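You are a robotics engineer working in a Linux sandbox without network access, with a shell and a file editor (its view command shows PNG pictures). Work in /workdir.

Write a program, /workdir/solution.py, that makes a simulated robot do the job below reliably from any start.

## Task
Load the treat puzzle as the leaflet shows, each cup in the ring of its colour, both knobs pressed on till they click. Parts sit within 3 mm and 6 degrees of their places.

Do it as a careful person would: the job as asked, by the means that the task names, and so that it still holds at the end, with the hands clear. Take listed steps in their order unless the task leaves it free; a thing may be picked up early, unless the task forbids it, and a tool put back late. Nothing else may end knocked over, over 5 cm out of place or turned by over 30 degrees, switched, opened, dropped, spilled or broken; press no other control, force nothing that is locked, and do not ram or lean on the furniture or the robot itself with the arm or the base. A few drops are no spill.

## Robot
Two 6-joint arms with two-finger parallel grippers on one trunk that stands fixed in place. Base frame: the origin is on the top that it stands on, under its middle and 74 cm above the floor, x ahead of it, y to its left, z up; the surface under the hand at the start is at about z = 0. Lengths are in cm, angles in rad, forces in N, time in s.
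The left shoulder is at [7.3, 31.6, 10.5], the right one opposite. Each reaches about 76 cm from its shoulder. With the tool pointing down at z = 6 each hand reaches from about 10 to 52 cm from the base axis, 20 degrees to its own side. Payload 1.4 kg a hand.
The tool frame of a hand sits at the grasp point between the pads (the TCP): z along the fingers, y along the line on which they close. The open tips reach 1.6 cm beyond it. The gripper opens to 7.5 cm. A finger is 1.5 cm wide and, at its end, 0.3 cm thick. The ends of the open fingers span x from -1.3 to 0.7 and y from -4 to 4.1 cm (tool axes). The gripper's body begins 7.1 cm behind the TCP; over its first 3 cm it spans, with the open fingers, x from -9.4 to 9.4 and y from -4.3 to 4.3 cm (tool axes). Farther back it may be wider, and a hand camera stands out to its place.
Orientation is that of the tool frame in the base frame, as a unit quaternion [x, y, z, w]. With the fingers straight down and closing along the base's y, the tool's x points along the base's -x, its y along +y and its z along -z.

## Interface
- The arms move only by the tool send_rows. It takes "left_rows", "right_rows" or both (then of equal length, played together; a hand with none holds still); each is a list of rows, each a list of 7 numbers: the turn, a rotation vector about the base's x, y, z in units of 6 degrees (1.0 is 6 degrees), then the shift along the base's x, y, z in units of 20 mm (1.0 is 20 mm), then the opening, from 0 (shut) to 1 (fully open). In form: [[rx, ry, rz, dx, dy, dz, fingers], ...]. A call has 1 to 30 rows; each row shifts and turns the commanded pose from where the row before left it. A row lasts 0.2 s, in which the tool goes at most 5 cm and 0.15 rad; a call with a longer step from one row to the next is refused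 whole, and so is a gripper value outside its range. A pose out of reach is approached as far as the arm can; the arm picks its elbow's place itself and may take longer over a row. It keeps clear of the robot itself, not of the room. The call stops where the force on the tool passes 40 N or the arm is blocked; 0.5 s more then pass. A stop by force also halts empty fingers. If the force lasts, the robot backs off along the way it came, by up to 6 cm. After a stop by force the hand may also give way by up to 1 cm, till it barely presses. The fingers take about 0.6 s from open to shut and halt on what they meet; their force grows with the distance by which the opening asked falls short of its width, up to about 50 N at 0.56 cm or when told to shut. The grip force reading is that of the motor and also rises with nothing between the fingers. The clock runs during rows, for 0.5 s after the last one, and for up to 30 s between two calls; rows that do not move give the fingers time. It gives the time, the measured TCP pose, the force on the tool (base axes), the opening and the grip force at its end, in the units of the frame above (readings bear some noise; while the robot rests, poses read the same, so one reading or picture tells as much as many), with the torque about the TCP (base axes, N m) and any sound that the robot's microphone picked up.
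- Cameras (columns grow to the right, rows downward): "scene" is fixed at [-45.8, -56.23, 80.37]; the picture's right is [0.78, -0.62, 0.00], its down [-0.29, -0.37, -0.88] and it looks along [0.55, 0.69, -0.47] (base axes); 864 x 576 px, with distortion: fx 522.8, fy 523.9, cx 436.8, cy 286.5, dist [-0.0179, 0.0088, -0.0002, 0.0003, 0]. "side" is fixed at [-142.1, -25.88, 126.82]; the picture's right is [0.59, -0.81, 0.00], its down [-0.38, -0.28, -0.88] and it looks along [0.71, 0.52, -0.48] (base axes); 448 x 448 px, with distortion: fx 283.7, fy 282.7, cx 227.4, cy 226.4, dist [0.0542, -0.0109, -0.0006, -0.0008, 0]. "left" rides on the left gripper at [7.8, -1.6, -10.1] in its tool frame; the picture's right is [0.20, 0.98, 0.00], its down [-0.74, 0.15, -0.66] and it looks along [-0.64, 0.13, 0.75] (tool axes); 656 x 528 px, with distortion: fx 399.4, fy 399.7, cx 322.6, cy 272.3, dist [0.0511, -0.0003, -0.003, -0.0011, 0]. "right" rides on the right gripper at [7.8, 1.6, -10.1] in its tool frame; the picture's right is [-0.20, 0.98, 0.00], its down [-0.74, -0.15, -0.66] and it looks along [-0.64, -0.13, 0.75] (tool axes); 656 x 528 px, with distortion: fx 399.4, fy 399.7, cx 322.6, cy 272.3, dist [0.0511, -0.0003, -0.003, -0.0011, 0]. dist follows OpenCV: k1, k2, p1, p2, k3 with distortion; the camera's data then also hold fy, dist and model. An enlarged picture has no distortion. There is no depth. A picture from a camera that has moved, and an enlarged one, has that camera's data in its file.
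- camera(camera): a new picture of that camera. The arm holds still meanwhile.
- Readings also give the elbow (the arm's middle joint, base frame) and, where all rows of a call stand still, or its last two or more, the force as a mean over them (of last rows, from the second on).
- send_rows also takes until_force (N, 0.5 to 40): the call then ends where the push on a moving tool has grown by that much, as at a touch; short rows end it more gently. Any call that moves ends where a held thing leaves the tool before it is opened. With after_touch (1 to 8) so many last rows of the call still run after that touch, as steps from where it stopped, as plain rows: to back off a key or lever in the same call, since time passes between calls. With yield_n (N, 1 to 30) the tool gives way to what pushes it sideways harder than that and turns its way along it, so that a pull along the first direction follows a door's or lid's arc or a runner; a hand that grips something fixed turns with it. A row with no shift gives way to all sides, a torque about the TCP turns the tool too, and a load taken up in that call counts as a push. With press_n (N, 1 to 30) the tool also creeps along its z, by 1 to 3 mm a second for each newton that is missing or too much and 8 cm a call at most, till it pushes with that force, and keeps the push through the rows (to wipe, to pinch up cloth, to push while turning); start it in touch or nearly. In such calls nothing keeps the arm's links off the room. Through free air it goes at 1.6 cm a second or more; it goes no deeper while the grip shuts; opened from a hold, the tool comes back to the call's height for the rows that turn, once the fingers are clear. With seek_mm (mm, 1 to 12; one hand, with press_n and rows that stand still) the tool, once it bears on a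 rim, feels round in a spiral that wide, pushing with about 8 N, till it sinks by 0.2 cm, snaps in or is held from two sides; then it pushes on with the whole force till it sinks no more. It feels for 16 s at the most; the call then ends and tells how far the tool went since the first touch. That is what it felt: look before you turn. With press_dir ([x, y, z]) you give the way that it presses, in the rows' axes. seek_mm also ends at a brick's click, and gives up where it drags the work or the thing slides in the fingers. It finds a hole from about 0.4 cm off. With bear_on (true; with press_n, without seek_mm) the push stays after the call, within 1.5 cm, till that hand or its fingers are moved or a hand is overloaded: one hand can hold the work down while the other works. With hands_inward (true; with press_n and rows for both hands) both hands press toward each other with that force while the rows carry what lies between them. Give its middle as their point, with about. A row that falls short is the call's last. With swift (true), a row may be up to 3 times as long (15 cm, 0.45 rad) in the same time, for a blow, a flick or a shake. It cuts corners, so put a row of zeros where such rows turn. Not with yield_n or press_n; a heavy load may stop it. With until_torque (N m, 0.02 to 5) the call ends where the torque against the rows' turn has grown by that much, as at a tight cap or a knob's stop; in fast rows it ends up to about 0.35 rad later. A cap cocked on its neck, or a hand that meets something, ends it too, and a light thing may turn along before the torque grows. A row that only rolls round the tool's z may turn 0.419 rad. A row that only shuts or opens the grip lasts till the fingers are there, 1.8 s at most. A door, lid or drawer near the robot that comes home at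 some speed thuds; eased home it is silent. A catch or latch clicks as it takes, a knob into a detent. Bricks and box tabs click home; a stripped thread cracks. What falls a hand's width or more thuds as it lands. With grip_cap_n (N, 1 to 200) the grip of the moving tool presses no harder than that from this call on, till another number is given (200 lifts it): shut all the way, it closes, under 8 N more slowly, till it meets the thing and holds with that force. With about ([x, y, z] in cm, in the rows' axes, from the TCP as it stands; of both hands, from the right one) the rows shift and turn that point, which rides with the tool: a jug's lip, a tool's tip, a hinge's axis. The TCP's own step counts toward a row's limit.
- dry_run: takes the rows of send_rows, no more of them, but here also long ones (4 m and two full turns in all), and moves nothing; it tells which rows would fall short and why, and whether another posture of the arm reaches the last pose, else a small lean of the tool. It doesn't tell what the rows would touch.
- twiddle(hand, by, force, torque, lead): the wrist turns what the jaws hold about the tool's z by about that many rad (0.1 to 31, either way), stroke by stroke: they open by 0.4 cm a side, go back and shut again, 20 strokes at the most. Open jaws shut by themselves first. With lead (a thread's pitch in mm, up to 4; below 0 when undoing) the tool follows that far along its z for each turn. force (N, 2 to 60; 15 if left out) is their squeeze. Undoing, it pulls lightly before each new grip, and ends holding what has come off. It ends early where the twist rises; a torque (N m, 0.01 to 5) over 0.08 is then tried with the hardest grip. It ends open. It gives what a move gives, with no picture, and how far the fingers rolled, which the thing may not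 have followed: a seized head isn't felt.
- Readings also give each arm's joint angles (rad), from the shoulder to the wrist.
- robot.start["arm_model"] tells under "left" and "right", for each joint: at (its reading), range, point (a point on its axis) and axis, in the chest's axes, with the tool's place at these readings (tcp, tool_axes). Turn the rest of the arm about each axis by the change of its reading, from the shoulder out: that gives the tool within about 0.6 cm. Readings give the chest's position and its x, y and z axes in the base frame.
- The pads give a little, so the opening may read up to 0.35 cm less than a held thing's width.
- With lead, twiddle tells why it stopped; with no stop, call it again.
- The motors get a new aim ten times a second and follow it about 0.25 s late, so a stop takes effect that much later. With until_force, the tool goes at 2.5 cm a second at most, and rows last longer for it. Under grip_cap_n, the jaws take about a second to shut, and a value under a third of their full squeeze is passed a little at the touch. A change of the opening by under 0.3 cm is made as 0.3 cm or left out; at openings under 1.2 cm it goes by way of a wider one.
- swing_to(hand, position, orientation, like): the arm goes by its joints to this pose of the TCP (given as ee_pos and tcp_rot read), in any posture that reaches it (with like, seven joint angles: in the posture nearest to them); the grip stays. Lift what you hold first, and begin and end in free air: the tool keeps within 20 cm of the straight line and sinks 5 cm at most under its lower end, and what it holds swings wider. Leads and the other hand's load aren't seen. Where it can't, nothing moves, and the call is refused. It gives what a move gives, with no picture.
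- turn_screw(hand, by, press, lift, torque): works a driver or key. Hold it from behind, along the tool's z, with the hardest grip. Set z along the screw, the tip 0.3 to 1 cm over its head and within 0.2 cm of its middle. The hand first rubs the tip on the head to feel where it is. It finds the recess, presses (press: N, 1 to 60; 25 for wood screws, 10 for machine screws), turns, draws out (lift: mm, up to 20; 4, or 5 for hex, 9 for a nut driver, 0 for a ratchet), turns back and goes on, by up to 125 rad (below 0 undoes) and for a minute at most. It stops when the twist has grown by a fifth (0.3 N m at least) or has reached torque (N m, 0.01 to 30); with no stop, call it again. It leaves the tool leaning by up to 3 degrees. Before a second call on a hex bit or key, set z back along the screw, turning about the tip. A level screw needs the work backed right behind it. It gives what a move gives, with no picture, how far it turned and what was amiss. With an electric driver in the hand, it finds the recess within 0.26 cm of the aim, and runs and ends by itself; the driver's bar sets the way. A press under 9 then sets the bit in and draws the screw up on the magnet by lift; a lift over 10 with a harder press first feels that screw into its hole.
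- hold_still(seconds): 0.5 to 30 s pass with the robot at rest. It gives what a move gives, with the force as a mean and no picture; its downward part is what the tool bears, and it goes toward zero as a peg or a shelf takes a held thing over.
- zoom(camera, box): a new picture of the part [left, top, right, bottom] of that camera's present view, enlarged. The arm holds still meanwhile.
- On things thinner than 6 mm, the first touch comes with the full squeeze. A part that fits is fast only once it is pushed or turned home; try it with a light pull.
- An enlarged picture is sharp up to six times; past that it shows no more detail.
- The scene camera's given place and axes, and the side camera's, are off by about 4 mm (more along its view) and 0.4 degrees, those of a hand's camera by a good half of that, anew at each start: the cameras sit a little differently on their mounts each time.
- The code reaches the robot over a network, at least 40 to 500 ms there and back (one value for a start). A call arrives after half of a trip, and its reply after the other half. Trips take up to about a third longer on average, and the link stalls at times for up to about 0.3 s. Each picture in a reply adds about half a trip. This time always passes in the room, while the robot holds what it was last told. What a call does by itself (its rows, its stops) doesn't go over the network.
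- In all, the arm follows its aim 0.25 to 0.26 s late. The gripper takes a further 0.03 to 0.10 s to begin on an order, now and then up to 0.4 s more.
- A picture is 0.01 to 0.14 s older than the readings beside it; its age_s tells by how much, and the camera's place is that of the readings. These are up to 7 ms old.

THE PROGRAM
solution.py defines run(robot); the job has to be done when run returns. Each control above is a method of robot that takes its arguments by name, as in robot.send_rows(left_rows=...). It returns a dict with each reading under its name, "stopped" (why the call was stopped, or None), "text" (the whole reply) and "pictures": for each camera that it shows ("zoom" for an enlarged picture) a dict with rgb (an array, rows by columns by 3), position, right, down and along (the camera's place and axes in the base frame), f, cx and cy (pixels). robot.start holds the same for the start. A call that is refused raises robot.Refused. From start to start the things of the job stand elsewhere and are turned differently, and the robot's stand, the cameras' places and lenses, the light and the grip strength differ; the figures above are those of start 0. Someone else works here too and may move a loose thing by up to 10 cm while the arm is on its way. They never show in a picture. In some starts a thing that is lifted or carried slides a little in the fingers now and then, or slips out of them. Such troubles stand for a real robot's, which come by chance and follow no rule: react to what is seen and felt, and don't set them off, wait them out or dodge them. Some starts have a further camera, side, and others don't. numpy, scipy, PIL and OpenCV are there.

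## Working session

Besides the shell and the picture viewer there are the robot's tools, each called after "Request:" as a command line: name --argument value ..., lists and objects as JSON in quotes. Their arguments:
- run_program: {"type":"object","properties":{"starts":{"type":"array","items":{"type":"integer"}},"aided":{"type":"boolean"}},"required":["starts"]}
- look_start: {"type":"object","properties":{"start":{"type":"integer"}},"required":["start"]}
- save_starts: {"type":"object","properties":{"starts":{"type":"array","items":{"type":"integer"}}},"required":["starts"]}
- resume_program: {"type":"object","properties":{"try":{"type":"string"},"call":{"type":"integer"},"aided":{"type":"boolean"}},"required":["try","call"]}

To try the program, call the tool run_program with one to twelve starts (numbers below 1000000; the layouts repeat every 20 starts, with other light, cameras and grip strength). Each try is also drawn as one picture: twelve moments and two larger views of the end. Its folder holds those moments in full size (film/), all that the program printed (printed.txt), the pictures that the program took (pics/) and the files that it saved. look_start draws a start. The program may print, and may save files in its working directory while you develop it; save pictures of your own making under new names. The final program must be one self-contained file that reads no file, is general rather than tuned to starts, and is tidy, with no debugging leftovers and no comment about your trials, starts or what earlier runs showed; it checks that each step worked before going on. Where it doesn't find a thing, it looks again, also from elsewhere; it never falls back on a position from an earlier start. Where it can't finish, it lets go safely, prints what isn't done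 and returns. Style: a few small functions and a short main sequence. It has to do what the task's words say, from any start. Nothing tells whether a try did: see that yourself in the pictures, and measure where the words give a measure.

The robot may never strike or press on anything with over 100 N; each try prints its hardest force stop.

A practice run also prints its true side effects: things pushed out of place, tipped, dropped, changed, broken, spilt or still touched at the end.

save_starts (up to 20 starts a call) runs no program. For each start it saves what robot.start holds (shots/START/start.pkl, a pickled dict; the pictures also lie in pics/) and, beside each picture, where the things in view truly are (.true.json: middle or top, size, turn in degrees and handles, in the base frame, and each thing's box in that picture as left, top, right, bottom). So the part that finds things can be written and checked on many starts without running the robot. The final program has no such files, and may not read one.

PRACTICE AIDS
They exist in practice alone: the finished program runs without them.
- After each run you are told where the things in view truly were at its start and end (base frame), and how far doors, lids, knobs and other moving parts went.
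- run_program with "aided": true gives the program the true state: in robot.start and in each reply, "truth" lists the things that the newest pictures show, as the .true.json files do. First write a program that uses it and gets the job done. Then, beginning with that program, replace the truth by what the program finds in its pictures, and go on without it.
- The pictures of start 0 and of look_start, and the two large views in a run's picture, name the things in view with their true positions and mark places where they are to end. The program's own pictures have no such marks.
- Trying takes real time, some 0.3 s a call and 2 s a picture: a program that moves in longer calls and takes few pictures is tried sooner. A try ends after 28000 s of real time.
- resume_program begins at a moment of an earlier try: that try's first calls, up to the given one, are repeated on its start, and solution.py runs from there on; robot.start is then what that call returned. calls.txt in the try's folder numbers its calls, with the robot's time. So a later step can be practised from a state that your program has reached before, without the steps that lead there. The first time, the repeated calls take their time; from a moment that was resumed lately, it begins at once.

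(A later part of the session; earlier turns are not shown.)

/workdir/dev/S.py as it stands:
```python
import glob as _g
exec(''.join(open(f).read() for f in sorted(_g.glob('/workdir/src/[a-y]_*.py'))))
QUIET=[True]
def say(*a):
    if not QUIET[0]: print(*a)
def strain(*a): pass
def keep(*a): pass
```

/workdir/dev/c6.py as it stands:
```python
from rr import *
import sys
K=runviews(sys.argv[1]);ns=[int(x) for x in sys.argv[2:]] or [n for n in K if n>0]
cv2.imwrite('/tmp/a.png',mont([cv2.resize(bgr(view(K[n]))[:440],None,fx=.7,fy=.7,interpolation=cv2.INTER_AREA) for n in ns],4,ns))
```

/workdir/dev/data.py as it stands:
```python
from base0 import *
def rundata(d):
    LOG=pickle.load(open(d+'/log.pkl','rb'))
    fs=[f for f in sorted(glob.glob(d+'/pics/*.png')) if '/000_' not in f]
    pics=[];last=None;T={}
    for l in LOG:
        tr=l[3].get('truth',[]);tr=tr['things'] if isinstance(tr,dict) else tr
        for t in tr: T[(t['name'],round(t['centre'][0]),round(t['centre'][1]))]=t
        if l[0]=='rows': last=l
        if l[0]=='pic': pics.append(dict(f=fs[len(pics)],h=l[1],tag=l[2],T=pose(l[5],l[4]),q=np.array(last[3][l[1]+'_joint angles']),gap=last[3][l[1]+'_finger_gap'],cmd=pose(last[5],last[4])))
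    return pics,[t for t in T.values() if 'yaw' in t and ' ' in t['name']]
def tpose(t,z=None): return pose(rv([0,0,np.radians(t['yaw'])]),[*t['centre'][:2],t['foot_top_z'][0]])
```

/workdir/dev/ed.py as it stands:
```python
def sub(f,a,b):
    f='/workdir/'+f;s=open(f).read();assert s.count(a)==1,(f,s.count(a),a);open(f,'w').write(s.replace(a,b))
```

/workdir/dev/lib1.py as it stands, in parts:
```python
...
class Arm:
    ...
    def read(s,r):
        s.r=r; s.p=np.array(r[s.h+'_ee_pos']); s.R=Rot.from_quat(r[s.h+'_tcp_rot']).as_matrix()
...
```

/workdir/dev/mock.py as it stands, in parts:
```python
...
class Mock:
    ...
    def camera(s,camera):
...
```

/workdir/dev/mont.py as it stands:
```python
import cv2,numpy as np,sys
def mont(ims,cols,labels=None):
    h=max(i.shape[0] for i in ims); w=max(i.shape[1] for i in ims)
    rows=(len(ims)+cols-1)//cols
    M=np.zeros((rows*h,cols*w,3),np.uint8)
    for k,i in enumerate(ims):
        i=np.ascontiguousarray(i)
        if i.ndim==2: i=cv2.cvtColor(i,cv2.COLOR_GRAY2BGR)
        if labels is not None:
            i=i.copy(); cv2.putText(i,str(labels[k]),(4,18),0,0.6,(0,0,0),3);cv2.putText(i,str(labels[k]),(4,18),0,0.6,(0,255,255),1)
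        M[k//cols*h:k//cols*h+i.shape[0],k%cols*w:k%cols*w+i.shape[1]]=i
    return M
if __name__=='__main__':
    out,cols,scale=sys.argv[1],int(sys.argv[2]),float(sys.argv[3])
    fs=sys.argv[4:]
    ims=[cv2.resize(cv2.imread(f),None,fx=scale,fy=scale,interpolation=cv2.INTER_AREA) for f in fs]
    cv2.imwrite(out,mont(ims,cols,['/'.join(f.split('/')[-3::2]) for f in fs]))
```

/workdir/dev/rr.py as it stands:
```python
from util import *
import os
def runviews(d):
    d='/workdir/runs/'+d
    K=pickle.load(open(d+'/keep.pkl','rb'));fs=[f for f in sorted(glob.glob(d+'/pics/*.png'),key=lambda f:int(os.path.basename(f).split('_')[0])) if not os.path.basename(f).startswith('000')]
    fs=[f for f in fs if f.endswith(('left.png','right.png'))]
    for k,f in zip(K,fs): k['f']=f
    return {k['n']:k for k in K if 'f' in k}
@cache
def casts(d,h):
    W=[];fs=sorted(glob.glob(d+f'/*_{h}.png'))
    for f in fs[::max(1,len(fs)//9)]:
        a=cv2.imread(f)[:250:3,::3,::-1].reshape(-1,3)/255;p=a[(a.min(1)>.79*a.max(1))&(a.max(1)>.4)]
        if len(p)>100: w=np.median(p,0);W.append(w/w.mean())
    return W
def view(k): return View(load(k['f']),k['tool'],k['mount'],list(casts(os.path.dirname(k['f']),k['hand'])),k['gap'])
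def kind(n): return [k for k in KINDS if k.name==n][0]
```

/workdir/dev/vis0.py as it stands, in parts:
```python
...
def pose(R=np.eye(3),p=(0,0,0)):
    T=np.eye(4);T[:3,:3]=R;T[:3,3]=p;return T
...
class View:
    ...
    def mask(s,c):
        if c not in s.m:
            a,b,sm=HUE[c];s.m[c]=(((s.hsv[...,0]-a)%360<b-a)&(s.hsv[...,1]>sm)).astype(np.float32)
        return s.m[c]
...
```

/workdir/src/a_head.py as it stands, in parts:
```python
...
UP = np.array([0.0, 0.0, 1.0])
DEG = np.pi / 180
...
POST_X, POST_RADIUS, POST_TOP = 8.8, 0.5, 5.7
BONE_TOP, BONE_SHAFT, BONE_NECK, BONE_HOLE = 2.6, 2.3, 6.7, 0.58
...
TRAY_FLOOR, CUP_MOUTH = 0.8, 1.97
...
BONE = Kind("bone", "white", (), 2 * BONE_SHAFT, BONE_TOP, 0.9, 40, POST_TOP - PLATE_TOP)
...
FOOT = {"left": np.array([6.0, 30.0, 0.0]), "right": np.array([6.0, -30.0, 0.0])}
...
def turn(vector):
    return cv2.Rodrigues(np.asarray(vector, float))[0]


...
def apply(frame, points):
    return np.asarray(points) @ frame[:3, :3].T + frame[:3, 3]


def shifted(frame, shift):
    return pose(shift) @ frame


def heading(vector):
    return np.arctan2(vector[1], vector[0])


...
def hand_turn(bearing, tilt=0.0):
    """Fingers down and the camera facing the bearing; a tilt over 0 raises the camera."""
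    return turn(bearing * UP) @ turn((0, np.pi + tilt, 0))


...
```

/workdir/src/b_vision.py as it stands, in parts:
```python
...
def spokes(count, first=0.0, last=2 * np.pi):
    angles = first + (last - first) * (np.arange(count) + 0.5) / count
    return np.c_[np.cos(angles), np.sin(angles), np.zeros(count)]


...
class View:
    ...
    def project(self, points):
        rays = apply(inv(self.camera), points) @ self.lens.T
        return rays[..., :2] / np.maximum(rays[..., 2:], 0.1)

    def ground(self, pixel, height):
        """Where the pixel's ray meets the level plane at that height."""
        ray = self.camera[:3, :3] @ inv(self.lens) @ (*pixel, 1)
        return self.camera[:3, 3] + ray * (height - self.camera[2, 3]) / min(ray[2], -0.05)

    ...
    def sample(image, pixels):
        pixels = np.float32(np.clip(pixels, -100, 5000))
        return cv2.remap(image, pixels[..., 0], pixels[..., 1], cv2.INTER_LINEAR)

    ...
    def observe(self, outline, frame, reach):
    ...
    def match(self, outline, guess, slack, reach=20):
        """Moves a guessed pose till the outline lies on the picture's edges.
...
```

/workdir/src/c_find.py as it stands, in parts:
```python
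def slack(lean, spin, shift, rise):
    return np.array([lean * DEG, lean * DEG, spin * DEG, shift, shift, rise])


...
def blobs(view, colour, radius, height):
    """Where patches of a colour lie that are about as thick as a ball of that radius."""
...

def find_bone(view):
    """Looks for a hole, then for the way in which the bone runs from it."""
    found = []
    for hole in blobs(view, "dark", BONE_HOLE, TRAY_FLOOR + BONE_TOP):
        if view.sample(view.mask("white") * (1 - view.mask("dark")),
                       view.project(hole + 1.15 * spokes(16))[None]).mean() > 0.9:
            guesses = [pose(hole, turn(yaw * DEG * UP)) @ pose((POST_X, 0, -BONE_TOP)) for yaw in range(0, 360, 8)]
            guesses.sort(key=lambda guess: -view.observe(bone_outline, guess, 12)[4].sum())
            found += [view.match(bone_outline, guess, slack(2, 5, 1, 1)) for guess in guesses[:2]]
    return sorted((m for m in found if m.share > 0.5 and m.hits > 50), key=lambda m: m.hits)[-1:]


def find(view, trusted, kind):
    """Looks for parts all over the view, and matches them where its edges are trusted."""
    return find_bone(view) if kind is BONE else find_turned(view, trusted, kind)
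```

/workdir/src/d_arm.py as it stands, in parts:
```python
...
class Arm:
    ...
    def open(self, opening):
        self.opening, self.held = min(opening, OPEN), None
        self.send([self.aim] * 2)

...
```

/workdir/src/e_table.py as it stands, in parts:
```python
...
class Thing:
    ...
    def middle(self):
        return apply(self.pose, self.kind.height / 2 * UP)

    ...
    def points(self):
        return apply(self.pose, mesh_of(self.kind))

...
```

```bash
cd /workdir/dev; cat t3.py t5.py; grep -n -B6 -A3 "out of reach" /tmp/mock9.log | cut -c1-200
```

```text
from util import *
import time
def layout(s):
    T={}
    for c in ['scene','left','right','side']:
        for t in json.load(open(f'../shots/{s}/pics/000_{c}.true.json'))['things']: T[(t['name'],tuple(t['centre']))]=t
    tb=Table();cups=list(CUPS);np.random.default_rng(s).shuffle(cups)
    for (n,_),t in T.items():
        if n=='puzzle base': tb.base=tpose(t)
        k={'liver treat':LIVER,'mint treat':MINT,'lock knob':KNOB,'bone cover':BONE}.get(n) or (cups.pop() if n=='hiding cup' else None)
        if k: tb.loose.append(Thing(k,tpose(t)))
    return tb

def arms(rng=None):
    o=[]
    for h in FOOT:
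        a=Arm.__new__(Arm);a.hand=h;a.mount=pose((7.8,-1.6 if h=='left' else 1.6,-10.1));a.can_pass=lambda *s:True;a.error=np.zeros(3) if rng is None else np.r_[rng.normal(size=2)*.04,-.5];o.append(a)
    return o
def best(tb,A,k,seat):
    b=Bench.__new__(Bench);b.table=copy(tb);b.arms={a.hand:a for a in A};b.rest=lambda h:None
    try: return plan(b,k,seat)
    except Setback: return None
def show(c): return 'NONE' if c is None else f"{c.arm.hand[0]}{c.cost:.1f}"+(f"t{np.degrees(np.arcsin(c.takes[0][1][2,0])):.0f}" if abs(c.takes[0][1][2,0])>.01 else '')+'R'*(not c.direct)
if __name__=='__main__':
  for s in range(20):
    tb=layout(s);o='';t0=time.time();A=arms(np.random.default_rng(s))
    for k,seat in STEPS:
        if tb.of_kind(k):
            c=best(tb,A,k,seat);t=c.thing if c else tb.of_kind(k)[0];tb.loose.remove(t);tb.vacated.append(t)
            if not c or c.cost>1.5: o+=k.name[:2]+':'+show(c)+' '
        tb.done+=1
    print(s,o,f'{time.time()-t0:.0f}s')
from t3 import *
rng=np.random.default_rng(0)
for trial in range(40):
    s=trial%20;tb=layout(s);A=arms(rng);k=[LIVER,CUPS[0],CUPS[3],KNOB][trial%4 if trial<20 else (trial+1)%4];tb.done=[a for a,_ in STEPS].index(k)
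    for kk,_ in STEPS[:tb.done+1]:
        if tb.of_kind(kk): t=tb.of_kind(kk)[0];tb.loose.remove(t);tb.vacated.append(t)
    seat=STEPS[tb.done][1];lean=rng.choice([90,107,180]) if k in CUPS else 90
    for _ in range(100):
        p=t.middle+rng.uniform(0,1)*(apply(tb.base,seat)-t.middle)+rng.normal(size=3)*3
        th=Thing(k,pose(p,turn(lean*DEG*spokes(100)[rng.integers(100)]))@pose(-k.height/2*UP));th.pose=shifted(th.pose,((1.8 if tb.on_base(th) else .4)-th.points()[:,2].min())*UP)
        if clearance(th.points(),tb.pillars())>-.01: break
    o=f'{s} {k.name} {th.middle[:2].round()} {"base" if tb.on_base(th) else ""} {lean}: '
    for step in range(5):
        tb.loose.append(th);t0=time.time();c=min(rightings(tb,A,th),key=lambda c:c.cost,default=None);tb.loose.remove(th)
        if not c: o+='NONE';break
        th=Thing(k,c.puts[0][1]@inv(c.takes[0][1])@th.pose);o+=f'{show(c)}/{np.arcsin(c.puts[0][1][2,0])/DEG:.0f} ->{th.lean/DEG:.0f} ({time.time()-t0:.0f}s) '
        if not th.fallen: break
    print(o,flush=True)
240-#339    base 0 0.0
241-#339    seen left red [  3.5 -10.7   0.1]
242-#342    pick [-0.1  0.5 -0.7] 72 1.0
243-#344    pick [-0.   0.1 -0.5] 72 1.0
244-#345    open [-0.5  0.1  0.7] 6.1
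245-#346    shut [-0.5  0.1  1. ] 4.6000000000000005
246:#350 SETBACK out of reach
247-#354      lower [-0.2 -0.1 16.5] [0 0 0] [-0.6  2.  -3.3]
248-#355      lower [-0.3  0.  13.7] [0 0 0] [ 3.4  1.9 -3.6]
249-#356      lower [ 0.5  1.1 12.2] [0. 0. 1.] [ 2.9  1.  -5.7]
```

```bash
cd /workdir/dev; cat util.py; ls ../runs/023_start18/pics | head -40; cat ../runs/023_start18/log.txt | cut -c1-160 | head -60
```

```text
import S,cv2,json,glob,pickle,numpy as np
from S import *
from scipy.optimize import least_squares
from mont import mont
from vis0 import load,draw
from data import rundata,tpose
np.set_printoptions(precision=2,suppress=True,linewidth=170)
def campose(p): return pose(p['position'],Rotation.from_matrix(np.array([p['right'],p['down'],p['along']]).T).as_matrix())
def bgr(v): return np.ascontiguousarray((v.rgb[...,::-1]*255).clip(0,255).astype(np.uint8))
def overlay(v,items,im=None,sc=1):
    if im is None:
        im=bgr(v);cs,_=cv2.findContours(np.uint8(v.clear),cv2.RETR_LIST,1);cv2.drawContours(im,cs,-1,(255,128,0))
        im=cv2.resize(im,None,fx=sc,fy=sc,interpolation=cv2.INTER_CUBIC)
    for o,T in items:
        P,px,n,off,found,inv_=v.observe(o,T,3);ok=found&inv_&(abs(off)<1.5)
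        draw(im,px[~ok],(0,0,255),sc);draw(im,px[ok],(255,255,255) if o is not S.bone_outline else (0,160,0),sc)
    return im
def crop(im,c,w):
    return cv2.getRectSubPix(im,(2*w,2*w),(float(round(c[0]))+.5,float(round(c[1]))+.5))
def rectify(v,T,z,x0,x1,y0,y1,sc,grid=True):
    X,Y=np.meshgrid(np.arange(x0,x1,1/sc),np.arange(y0,y1,1/sc))
    im=v.sample(bgr(v),v.project(apply(T,np.dstack([X,Y,0*X+z]))))
    if grid:
      for x in range(int(np.ceil(x0)),int(x1)+1):
        cv2.putText(im,str(x),(int((x-x0)*sc),12),0,.4,(0,0,255))
        for y in range(int(np.ceil(y0)),int(y1)+1): cv2.drawMarker(im,(round((x-x0)*sc),round((y-y0)*sc)),(0,0,255),0,5)
    return im
346_right.json
346_right.png
349_left.json
349_left.png
350_right.json
350_right.png
356_left.json
356_left.png
361_right.json
361_right.png
365_right.json
365_right.png
369_right.json
369_right.png
372_right.json
372_right.png
376_left.json
376_left.png
379_left.json
379_left.png
384_right.json
384_right.png
388_left.json
388_left.png
391_left.json
391_left.png
394_left.json
394_left.png
399_right.json
399_right.png
402_right.json
402_right.png
405_right.json
405_right.png
#9 543s LOOK left [24.  0.] [21.9  3.4]
#10 543s    base 260 0.77
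#10 543s    seen left blue[ 27.2 -15.5   0.8] purp[ 14.2 -14.6  -0.1]
#13 555s LOOK right [33.5  4. ] [25.9 -5.4]
#14 555s    base 202 0.62
#14 555s    base 201 0.61
#14 555s    seen right bone[34.8  4.3  2.8]L0.98
#16 555s PLAN bone True right 1.6 tilt -21 [35.3  3.7  5.3] 88 [33.1  3.5  4.4] 87 tilt -16
#18 560s    base 240 0.79
#18 560s    base 240 0.79
#18 560s    seen right knob[34.7 22.6  1. ]
#18 560s SETBACK the bone is not where it was seen
#22 565s    base 240 0.78
#22 565s    base 240 0.78
#22 565s    seen right knob[34.7 22.6  1. ]
#24 570s LOOK right [37. -9.] [ 33.7 -11.3]
#25 570s    base 112 0.74
#25 570s    base 112 0.74
#25 570s    seen right 
#28 580s LOOK left [24.  4.] [21.7  7.3]
#29 580s    base 282 0.77
#29 580s    base 282 0.77
#29 580s    seen left 
#31 583s LOOK left [50.  4.] [32.8 14.2]
#32 583s    base 186 0.78
#32 583s    base 186 0.78
#32 583s    seen left knob[34.5 22.9  0.8]
#35 592s LOOK right [24. -9.] [ 21.4 -12.1]
#36 592s    base 21 0.05
#36 592s    base 104 0.41
#36 592s    seen right blue[ 27.2 -15.6   0.7]
#39 601s LOOK left [24. 17.] [20.8 19.3]
#40 601s    base 173 0.62
#40 601s    base 172 0.62
#40 601s    seen left 
#42 605s LOOK left [50. 17.] [30.8 22.7]
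#43 605s    base 121 0.82
#43 605s    base 121 0.82
#43 605s    seen left knob[34.2 22.6  0.6]
#45 611s LOOK left [11.  4.] [14.4  6.1]
#46 611s    base 0 0.0
#46 611s    base 40 0.82
#46 611s    seen left purp[ 14.5 -14.8  -0. ]
#49 624s LOOK right [ 24. -22.] [ 24.2 -26. ]
#50 624s    base 77 0.23
#50 624s    base 87 0.74
#50 624s    seen right yell[ 13.8 -22.8   0. ] blue[ 27.5 -15.9   0.6]
#52 629s LOOK right [11. -9.] [ 14.3 -11.3]
#53 629s    base 13 0.09
#53 629s    base 47 0.96
#53 629s    seen right purp[ 14.3 -14.6   0.1]
#55 634s LOOK right [11. 17.] [16.7  6.4]
#56 634s    base 113 0.94
#56 634s    base 113 0.94
#56 634s    seen right 
```

```bash
cd /workdir/dev; cat S.py; mkdir -p /tmp/old; mv ../runs/023_start18/pics/346_right.* /tmp/old/ 2>/dev/null
cat > b1.py <<'E'
from rr import *
import time
K=runviews('023_start18')
for n,k in K.items():
    if n<0: continue
    v=view(k);t=time.time();H=blobs(v,"dark",BONE_HOLE,TRAY_FLOOR+BONE_TOP)
    W=[round(float(v.sample(v.mask("white")*(1-v.mask("dark")),v.project(h+1.15*spokes(16))[None]).mean()),2) for h in H]
    F=find_bone(v);print(n,[(h.round(1).tolist(),w) for h,w in zip(H,W) if w>.5],[(m.hits,round(float(m.share),2),apply(m.pose,1.3*UP).round(1).tolist(),round(np.degrees(np.arccos(m.pose[2,2])))) for m in F],f'{time.time()-t:.1f}s')
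E
python3 b1.py; python3 c6.py 023_start18 10 14 18 25 29 32 43 56
```

```text
import glob as _g
exec(''.join(open(f).read() for f in sorted(_g.glob('/workdir/src/[a-y]_*.py'))))
QUIET=[True]
def say(*a):
    if not QUIET[0]: print(*a)
def strain(*a): pass
def keep(*a): pass
10 [] [] 0.0s
14 [] [] 0.0s
18 [] [] 0.0s
22 [] [] 0.0s
25 [([32.5, -9.4, 3.4], 0.56), ([32.2, -11.5, 3.4], 0.62), ([37.8, -9.6, 3.4], 0.56)] [] 0.0s
29 [([17.9, -7.7, 3.4], 0.56)] [] 0.0s
32 [] [] 0.0s
36 [] [] 0.0s
40 [([36.9, 6.0, 3.4], 0.64)] [] 0.0s
43 [([36.3, 5.6, 3.4], 0.93)] [] 0.1s
46 [([5.0, -1.1, 3.4], 0.79), ([4.8, 2.3, 3.4], 0.56)] [] 0.0s
50 [([5.5, -8.5, 3.4], 0.57)] [] 0.0s
53 [([4.9, 2.1, 3.4], 0.72), ([6.5, -0.8, 3.4], 0.58), ([6.4, -2.4, 3.4], 0.62), ([5.5, -4.4, 3.4], 0.73), ([2.1, -2.2, 3.4], 0.9)] [] 0.1s
56 [([2.2, 4.7, 3.4], 0.69), ([5.8, 1.9, 3.4], 0.81), ([3.4, 2.6, 3.4], 0.81)] [] 0.0s
```

View /tmp/a.png

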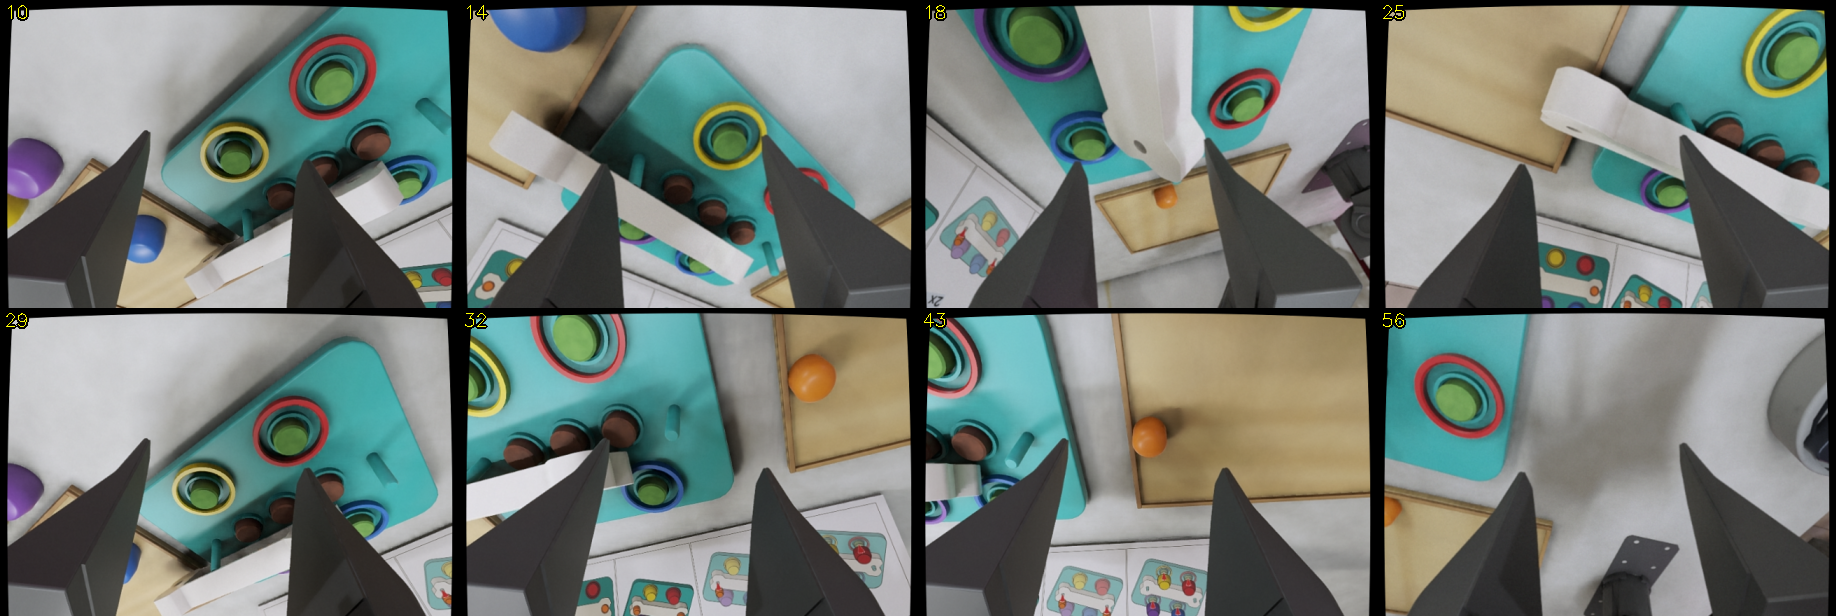

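```bash
cd /workdir/runs; for d in 01[2-8]_* 022_*; do f=$d/log.txt; [ -f $f ] && grep -n -i "left the tool" $f | grep NOTE | while IFS=: read n rest; do echo "== $d"; awk -v n=$n 'NR<=n && /PLAN|shut/{a[++k]=$0} NR==n{print a[k-1]; print a[k]; print $0}' $f | cut -c1-190; done; done; grep -c . /dev/null; ls 018_start118; sed -n 425,440p 018_start118/calls.txt | cut -c1-200
```

```text
== 013_start8
#24 41s PLAN liver treat left 0.1 tilt -8 [33.8 34.4  2.9] 15 [26.7  7.4  3.8] -41
#33 58s    shut [-0.2 -0.   1.4] 2.37
#38 70s NOTE send_rows stopped in row 1 (left hand): the held thing left the tool; the commanded pose is now the measured one ['stopped in row 1 (left hand): the held thing left the tool; th
== 015_start7
#228 368s PLAN mint treat True left 0.1 tilt 0 [35.5 49.4  3.2] 30 [33.1 22.5  4. ] -97
#236 385s    shut [-0.7 -0.8 -3.6] 2.48
#239 392s NOTE send_rows ['stopped in row 14 (left hand): the held thing left the tool; the commanded pose is now the measured one']
== 015_start7
#246 397s PLAN mint treat False left 0.2 tilt 35 [34.1 37.5  3.5] 120 [34.8 49.1  3. ] 30
#258 425s    shut [-0.5 -0.  -1.5] 2.48
#261 434s NOTE send_rows ['stopped in row 24 (left hand): the held thing left the tool; the commanded pose is now the measured one']
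== 016_start9
#269 377s PLAN bone True right 1.9 tilt 7 [ 39.1 -17.6   3.1] -88 [21.3  9.9  4.4] -178
#280 396s    shut [ 0.3  0.7 -1.5] 4.58
#283 400s NOTE send_rows ['stopped in row 1 (right hand): the held thing left the tool; the commanded pose is now the measured one']
== 016_start9
#334 462s PLAN red cup True right 2.6 tilt -24 [ 31.7 -26.4   3.5] 15 [25.5 16.8  4.6] 62
#344 479s    shut [-0.3  0.5 -1.2] 4.56
#347 485s NOTE send_rows ['stopped in row 11 (right hand): the held thing left the tool; the commanded pose is now the measured one']
== 017_start9
#490 642s PLAN purple cup True right -0.1 tilt -8 [ 20.8 -14.8   4.3] 45 [17.   3.5  4.6] 62
#500 658s    shut [ 0.1 -0.2 -1.1] 4.56
#502 661s NOTE send_rows ['stopped in row 5 (right hand): the held thing left the tool; the commanded pose is now the measured one']
== 018_start101
#56 99s PLAN liver treat True left 0.1 tilt 0 [22.7 52.9  3.2] 60 [24.  12.4  4. ] -18
#67 119s    shut [ 0.5 -1.   0. ] 2.48
#70 126s NOTE send_rows ['stopped in row 14 (left hand): the held thing left the tool; the commanded pose is now the measured one']
== 018_start101
#134 224s PLAN mint treat True left -0.1 tilt 0 [27.9 45.1  3.2] 30 [28.9 18.8  4. ] -108
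#143 244s    shut [-0.7 -0.8 -0.7] 2.44
#146 249s NOTE send_rows ['stopped in row 7 (left hand): the held thing left the tool; the commanded pose is now the measured one']
== 018_start118
#81 136s PLAN liver treat True left 0.7 tilt -8 [23.2 18.2  2.4] -30 [33.1 -0.3  4.1] -78
#91 158s    shut [-1.3 -0.5 -1.1] 2.46
#94 164s NOTE send_rows ['stopped in row 10 (left hand): the held thing left the tool; the commanded pose is now the measured one']
== 018_start118
#420 704s PLAN yellow cup True right 0.0 tilt 0 [ 13.7 -22.8   2.6] 0 [26.  -0.   4.5] 12
#429 730s    shut [-1.   0.5 -1.2] 4.54
#431 732s NOTE send_rows ['stopped in row 5 (right hand): the held thing left the tool; the commanded pose is now the measured one']
== 022_start14
#96 162s PLAN liver treat True left 0.1 tilt -8 [19.  64.1  3.6] 75 [19.9 27.5  4.1] 32 tilt -8
#107 182s    shut [-0.5  0.3  0.8] 2.41
#108 183s NOTE send_rows ['stopped in row 2 (left hand): the held thing left the tool; the commanded pose is now the measured one']
0
calls.txt
film.png
keep.pkl
log.txt
printed.txt
solution.py
425 721.4 s camera
426 725.1 s send_rows
427 725.5 s camera
428 726.9 s send_rows
429 729.5 s send_rows
430 730.8 s send_rows
431 732.5 s send_rows
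432 733.6 s swing_to
433 735.0 s send_rows
434 736.5 s send_rows
435 738.0 s send_rows
436 738.3 s camera
437 740.1 s dry_run
438 740.4 s dry_run
439 740.8 s dry_run
440 741.1 s dry_run
```

```bash
cd /workdir/dev; cat > b2.py <<'E'
"""tilted bones, rendered by the mock: how often does find_bone get them from a lookout?"""
from mock import *
rng=np.random.default_rng(1);res=[]
for n in range(40):
    m=Mock(n%20);b=[t for t in m.things if t.kind is BONE][0]
    pitch,roll=rng.uniform(-14,14),rng.uniform(-1,1)*(15 if n%2 else 40)
    c=m.base[:3,3]+np.r_[rng.normal(size=2)*5,0];b.pose=pose(c,turn(rng.uniform(0,6.3)*UP)@turn((0,pitch*DEG,0))@turn((roll*DEG,0,0)));b.pose=shifted(b.pose,(rng.uniform(0,3.3)-b.points()[:,2].min())*UP)
    h='left' if c[1]>0 else 'right';a=m.a[h];a['err']*=0;a['off']*=0;got=0;bad=0;tt=0
    for k in range(3):
        be=heading(c-FOOT[h])+(0,.6,-.6)[k];a['T']=pose((*c[:2],12.5)-turn(be*UP)@(rng.uniform(2,8),0,0),hand_turn(be))
        v=View(m.camera(h)['pictures'][h],a['T'],m.mount[h],[],7.5);t=time.time();F=find_bone(v);tt+=time.time()-t
        for f in F:
            e=norm(Thing(BONE,f.pose).middle-b.middle);ang=np.degrees(np.arccos(np.clip(f.pose[:3,2]@b.pose[:3,2],-1,1)))
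            if e<.8 and ang<6: got+=1
            else: bad+=1
    res.append((got,bad));print(n,round(pitch),round(roll),round(b.middle[2],1),'got',got,'bad',bad,f'{tt/3:.1f}s',end=' | ' if n%4<3 else '\n')
r=np.array(res);print('views ok',r[:,0].sum(),'bad',r[:,1].sum(),'cases',(r[:,0]>0).sum())
E
python3 b2.py
```

```text
0 0 36 4.5 got 0 bad 0 0.1s | 1 -13 8 5.0 got 1 bad 0 0.1s | 2 -8 -19 7.0 got 0 bad 0 0.1s | 3 -6 -10 5.5 got 2 bad 1 0.2s
4 1 -3 3.6 got 2 bad 0 0.2s | 5 0 8 4.4 got 3 bad 0 0.2s | 6 -12 28 5.6 got 0 bad 0 0.1s | 7 9 -7 6.5 got 2 bad 0 0.1s
8 -2 7 4.8 got 3 bad 0 0.2s | 9 8 -9 3.6 got 3 bad 0 0.2s | 10 -9 -8 3.7 got 3 bad 0 0.2s | 11 4 -2 3.3 got 3 bad 0 0.2s
12 -7 -19 5.9 got 0 bad 2 0.2s | 13 5 -1 3.4 got 3 bad 0 0.1s | 14 -8 -17 6.9 got 0 bad 2 0.2s | 15 3 13 4.1 got 1 bad 2 0.1s
16 8 -16 6.7 got 1 bad 0 0.1s | 17 -11 7 6.3 got 1 bad 1 0.1s | 18 5 2 3.1 got 3 bad 0 0.2s | 19 4 -4 3.8 got 3 bad 0 0.2s
20 -2 -23 6.1 got 0 bad 2 0.2s | 21 9 4 4.5 got 3 bad 0 0.2s | 22 -8 5 5.8 got 2 bad 0 0.1s | 23 8 -7 5.7 got 1 bad 2 0.2s
24 -9 14 4.1 got 0 bad 2 0.2s | 25 -6 -11 4.8 got 3 bad 0 0.2s | 26 8 14 3.9 got 3 bad 0 0.2s | 27 -7 -7 5.0 got 0 bad 3 0.2s
28 5 -27 4.3 got 0 bad 1 0.1s | 29 -5 -14 6.2 got 3 bad 0 0.1s | 30 -3 -13 4.6 got 2 bad 1 0.1s | 31 -11 4 6.2 got 0 bad 2 0.1s
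32 -9 -38 7.8 got 0 bad 0 0.1s | 33 -9 -7 4.7 got 3 bad 0 0.2s | 34 9 -36 5.4 got 0 bad 0 0.1s | 35 2 -13 5.7 got 3 bad 0 0.1s
36 4 -36 5.6 got 0 bad 1 0.2s | 37 9 7 3.9 got 3 bad 0 0.3s | 38 0 2 4.0 got 2 bad 0 0.1s | 39 -5 -10 4.4 got 2 bad 1 0.2s
views ok 64 bad 23 cases 27
```

```bash
cd /workdir/dev; cat > /tmp/e.py <<'E'
from ed import sub
s=open('/workdir/src/c_find.py').read()
a=s.index('def find_bone(view):');b=s.index('def find(view, trusted')
new='''def match_bone(view, holes, leans, leeway):
    """The best match among bones that run from one of these places of a hole, leaning in these ways."""
    guesses = [pose(hole, turn(yaw * DEG * UP) @ turn(lean)) @ pose((POST_X, 0, -BONE_TOP))
               for hole, lean, yaw in product(holes, leans, range(0, 360, 8))]
    guesses.sort(key=lambda guess: -view.observe(bone_outline, guess, 12)[4].sum())
    return max((view.match(bone_outline, guess, slack(leeway, 5, 1, 1)) for guess in guesses[:2 * len(holes)]),
               key=lambda match: match.hits)


def find_bone(view):
    """Looks for a hole, then for the way in which the bone runs from it: level, or else propped up."""
    found = []
    for hole in blobs(view, "dark", BONE_HOLE, TRAY_FLOOR + BONE_TOP):
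        if view.sample(view.mask("white") * (1 - view.mask("dark")),
                       view.project(hole + 1.15 * spokes(16))[None]).mean() > 0.9:
            best = match_bone(view, [hole], [(0, 0, 0)], 2)
            if best.hits > 25 and best.share < 0.75:
                holes = [view.ground(view.project(hole), height) for height in (3.5, 5, 6.5, 8, 9.5)]
                other = match_bone(view, holes, np.array(list(product((0, -25, 25), (0, -10, 10), [0]))) * DEG, 10)
                best = other if other.share > 0.7 and other.hits > best.hits + 15 else best
            found.append(best)
    return sorted((m for m in found if m.share > 0.5 and m.hits > 50), key=lambda m: m.hits)[-1:]


'''
open('/workdir/src/c_find.py','w').write(s[:a]+new+s[b:])
E
PYTHONPATH=. python3 /tmp/e.py; time python3 b2.py; ls ../shots/0/pics; head -30 t1.py t2.py t4.py
```

```text
0 0 36 4.5 got 2 bad 0 3.6s | 1 -13 8 5.0 got 2 bad 0 2.6s | 2 -8 -19 7.0 got 1 bad 0 2.6s | 3 -6 -10 5.5 got 3 bad 0 3.7s
4 1 -3 3.6 got 2 bad 0 0.2s | 5 0 8 4.4 got 3 bad 0 0.2s | 6 -12 28 5.6 got 2 bad 0 3.5s | 7 9 -7 6.5 got 2 bad 0 0.1s
8 -2 7 4.8 got 3 bad 0 3.5s | 9 8 -9 3.6 got 3 bad 0 1.3s | 10 -9 -8 3.7 got 3 bad 0 0.2s | 11 4 -2 3.3 got 3 bad 0 0.2s
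12 -7 -19 5.9 got 3 bad 0 5.7s | 13 5 -1 3.4 got 3 bad 0 0.1s | 14 -8 -17 6.9 got 2 bad 0 4.5s | 15 3 13 4.1 got 2 bad 1 1.2s
16 8 -16 6.7 got 2 bad 0 1.3s | 17 -11 7 6.3 got 1 bad 1 0.1s | 18 5 2 3.1 got 3 bad 0 0.2s | 19 4 -4 3.8 got 3 bad 0 0.2s
20 -2 -23 6.1 got 1 bad 1 2.3s | 21 9 4 4.5 got 3 bad 0 1.3s | 22 -8 5 5.8 got 2 bad 0 0.1s | 23 8 -7 5.7 got 2 bad 1 4.7s
24 -9 14 4.1 got 3 bad 0 5.6s | 25 -6 -11 4.8 got 3 bad 0 0.1s | 26 8 14 3.9 got 3 bad 0 0.2s | 27 -7 -7 5.0 got 2 bad 1 4.6s
28 5 -27 4.3 got 2 bad 0 3.4s | 29 -5 -14 6.2 got 3 bad 0 0.1s | 30 -3 -13 4.6 got 3 bad 0 2.4s | 31 -11 4 6.2 got 3 bad 0 3.4s
32 -9 -38 7.8 got 2 bad 0 3.4s | 33 -9 -7 4.7 got 3 bad 0 0.2s | 34 9 -36 5.4 got 1 bad 0 3.4s | 35 2 -13 5.7 got 3 bad 0 0.1s
36 4 -36 5.6 got 3 bad 0 5.4s | 37 9 7 3.9 got 3 bad 0 1.3s | 38 0 2 4.0 got 2 bad 0 0.1s | 39 -5 -10 4.4 got 3 bad 0 1.2s
views ok 98 bad 5 cases 40
000_left.json
000_left.png
000_left.true.json
000_right.json
000_right.png
000_right.true.json
000_scene.json
000_scene.png
000_scene.true.json
000_side.json
000_side.png
000_side.true.json
==> t1.py <==
from util import *
ims=[]
for s in range(20):
    p=pickle.load(open(f'../shots/{s}/start.pkl','rb'))['pictures']['scene']
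    v=View(p,np.eye(4),campose(p));sc=2
    Y,X=np.meshgrid(np.arange(110,-70,-1/sc),np.arange(80,-20,-1/sc))
    im=v.sample(bgr(v),v.project(np.dstack([X,Y,0*X])))
    for y in range(-60,101,20):
        cv2.putText(im,str(y),((110-y)*sc-8,10),0,.35,(0,0,255))
        for x in range(0,61,20): cv2.drawMarker(im,((110-y)*sc,(80-x)*sc),(0,0,255),0,4)
    ims.append(im)
cv2.imwrite('../v/a.png',mont(ims,4,range(20)))

==> t2.py <==
from ds import *
import time,sys
for s in(0,2,13,16):
    pics,tr=views(s);tb=[t for t in tr if t['name']=='puzzle base'][0];B=tpose(tb);ims=[]
    for i,p in enumerate(pics):
        v=p['v'];t0=time.time();o='';it=[]
        if (v.mask('teal')*v.clear).sum()>3000:
            g=guess_base(v);m=v.match(base_outline,g,slack(3,3,1,1),45);d=inv(B)@m.pose
            o+=f'BASE {norm(d[:2,3]):.1f},{heading(d[:,0])/DEG:.0f} {m.hits} {m.share:.2f}; ';it.append((base_outline,m.pose))
        t1=time.time();n=0
        for k in [LIVER,MINT,KNOB,*CUPS,BONE]:
            for m in(find_turned(v,k) if k.profile else find_bone(v)):
                key='cup' if 'cup' in k.name else k.name
                d=min([norm(m.pose[:2,3]-t['centre'][:2]) for t in tr if key in t['name'] and 'board' not in t['name']]+[99]);it.append((outline_of(k),m.pose));n+=1
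                if d>1.3 or m.pose[2,2]<.99 or m.share<.75 or k is BONE:o+=f'{k.name} d{d:.1f} {m.pose[:3,3].round(1)} z{m.pose[2,2]:.2f} {m.hits} {m.share:.2f}; '
        print(s,i,p['tag'],f'{t1-t0:.1f} {time.time()-t1:.1f}s n{n}',o);ims.append(cv2.resize(overlay(v,it),None,fx=.5,fy=.5,interpolation=cv2.INTER_AREA))
    cv2.imwrite(f'../v/det{s}.png',mont(ims,6,range(99)))

==> t4.py <==
from t3 import *
for yaw in(-23,0,20,70,110):
  print('yaw',yaw)
  for x in(26,30,34):
    o=''
    for y in(2,5,8,11,14,17,22):
        tb=layout(13);d=y-tb.base[1,3]
        for t in tb.loose: t.pose=shifted(t.pose,(0,d,0))
        tb.base=pose((x,y,0),turn(yaw*DEG*UP));tb.done=7;o+=f'{show(best(tb,arms(),*STEPS[7])):12}'
    print(' ',x,o)
real	3m58.847s
user	3m57.951s
sys	0m0.513s
```

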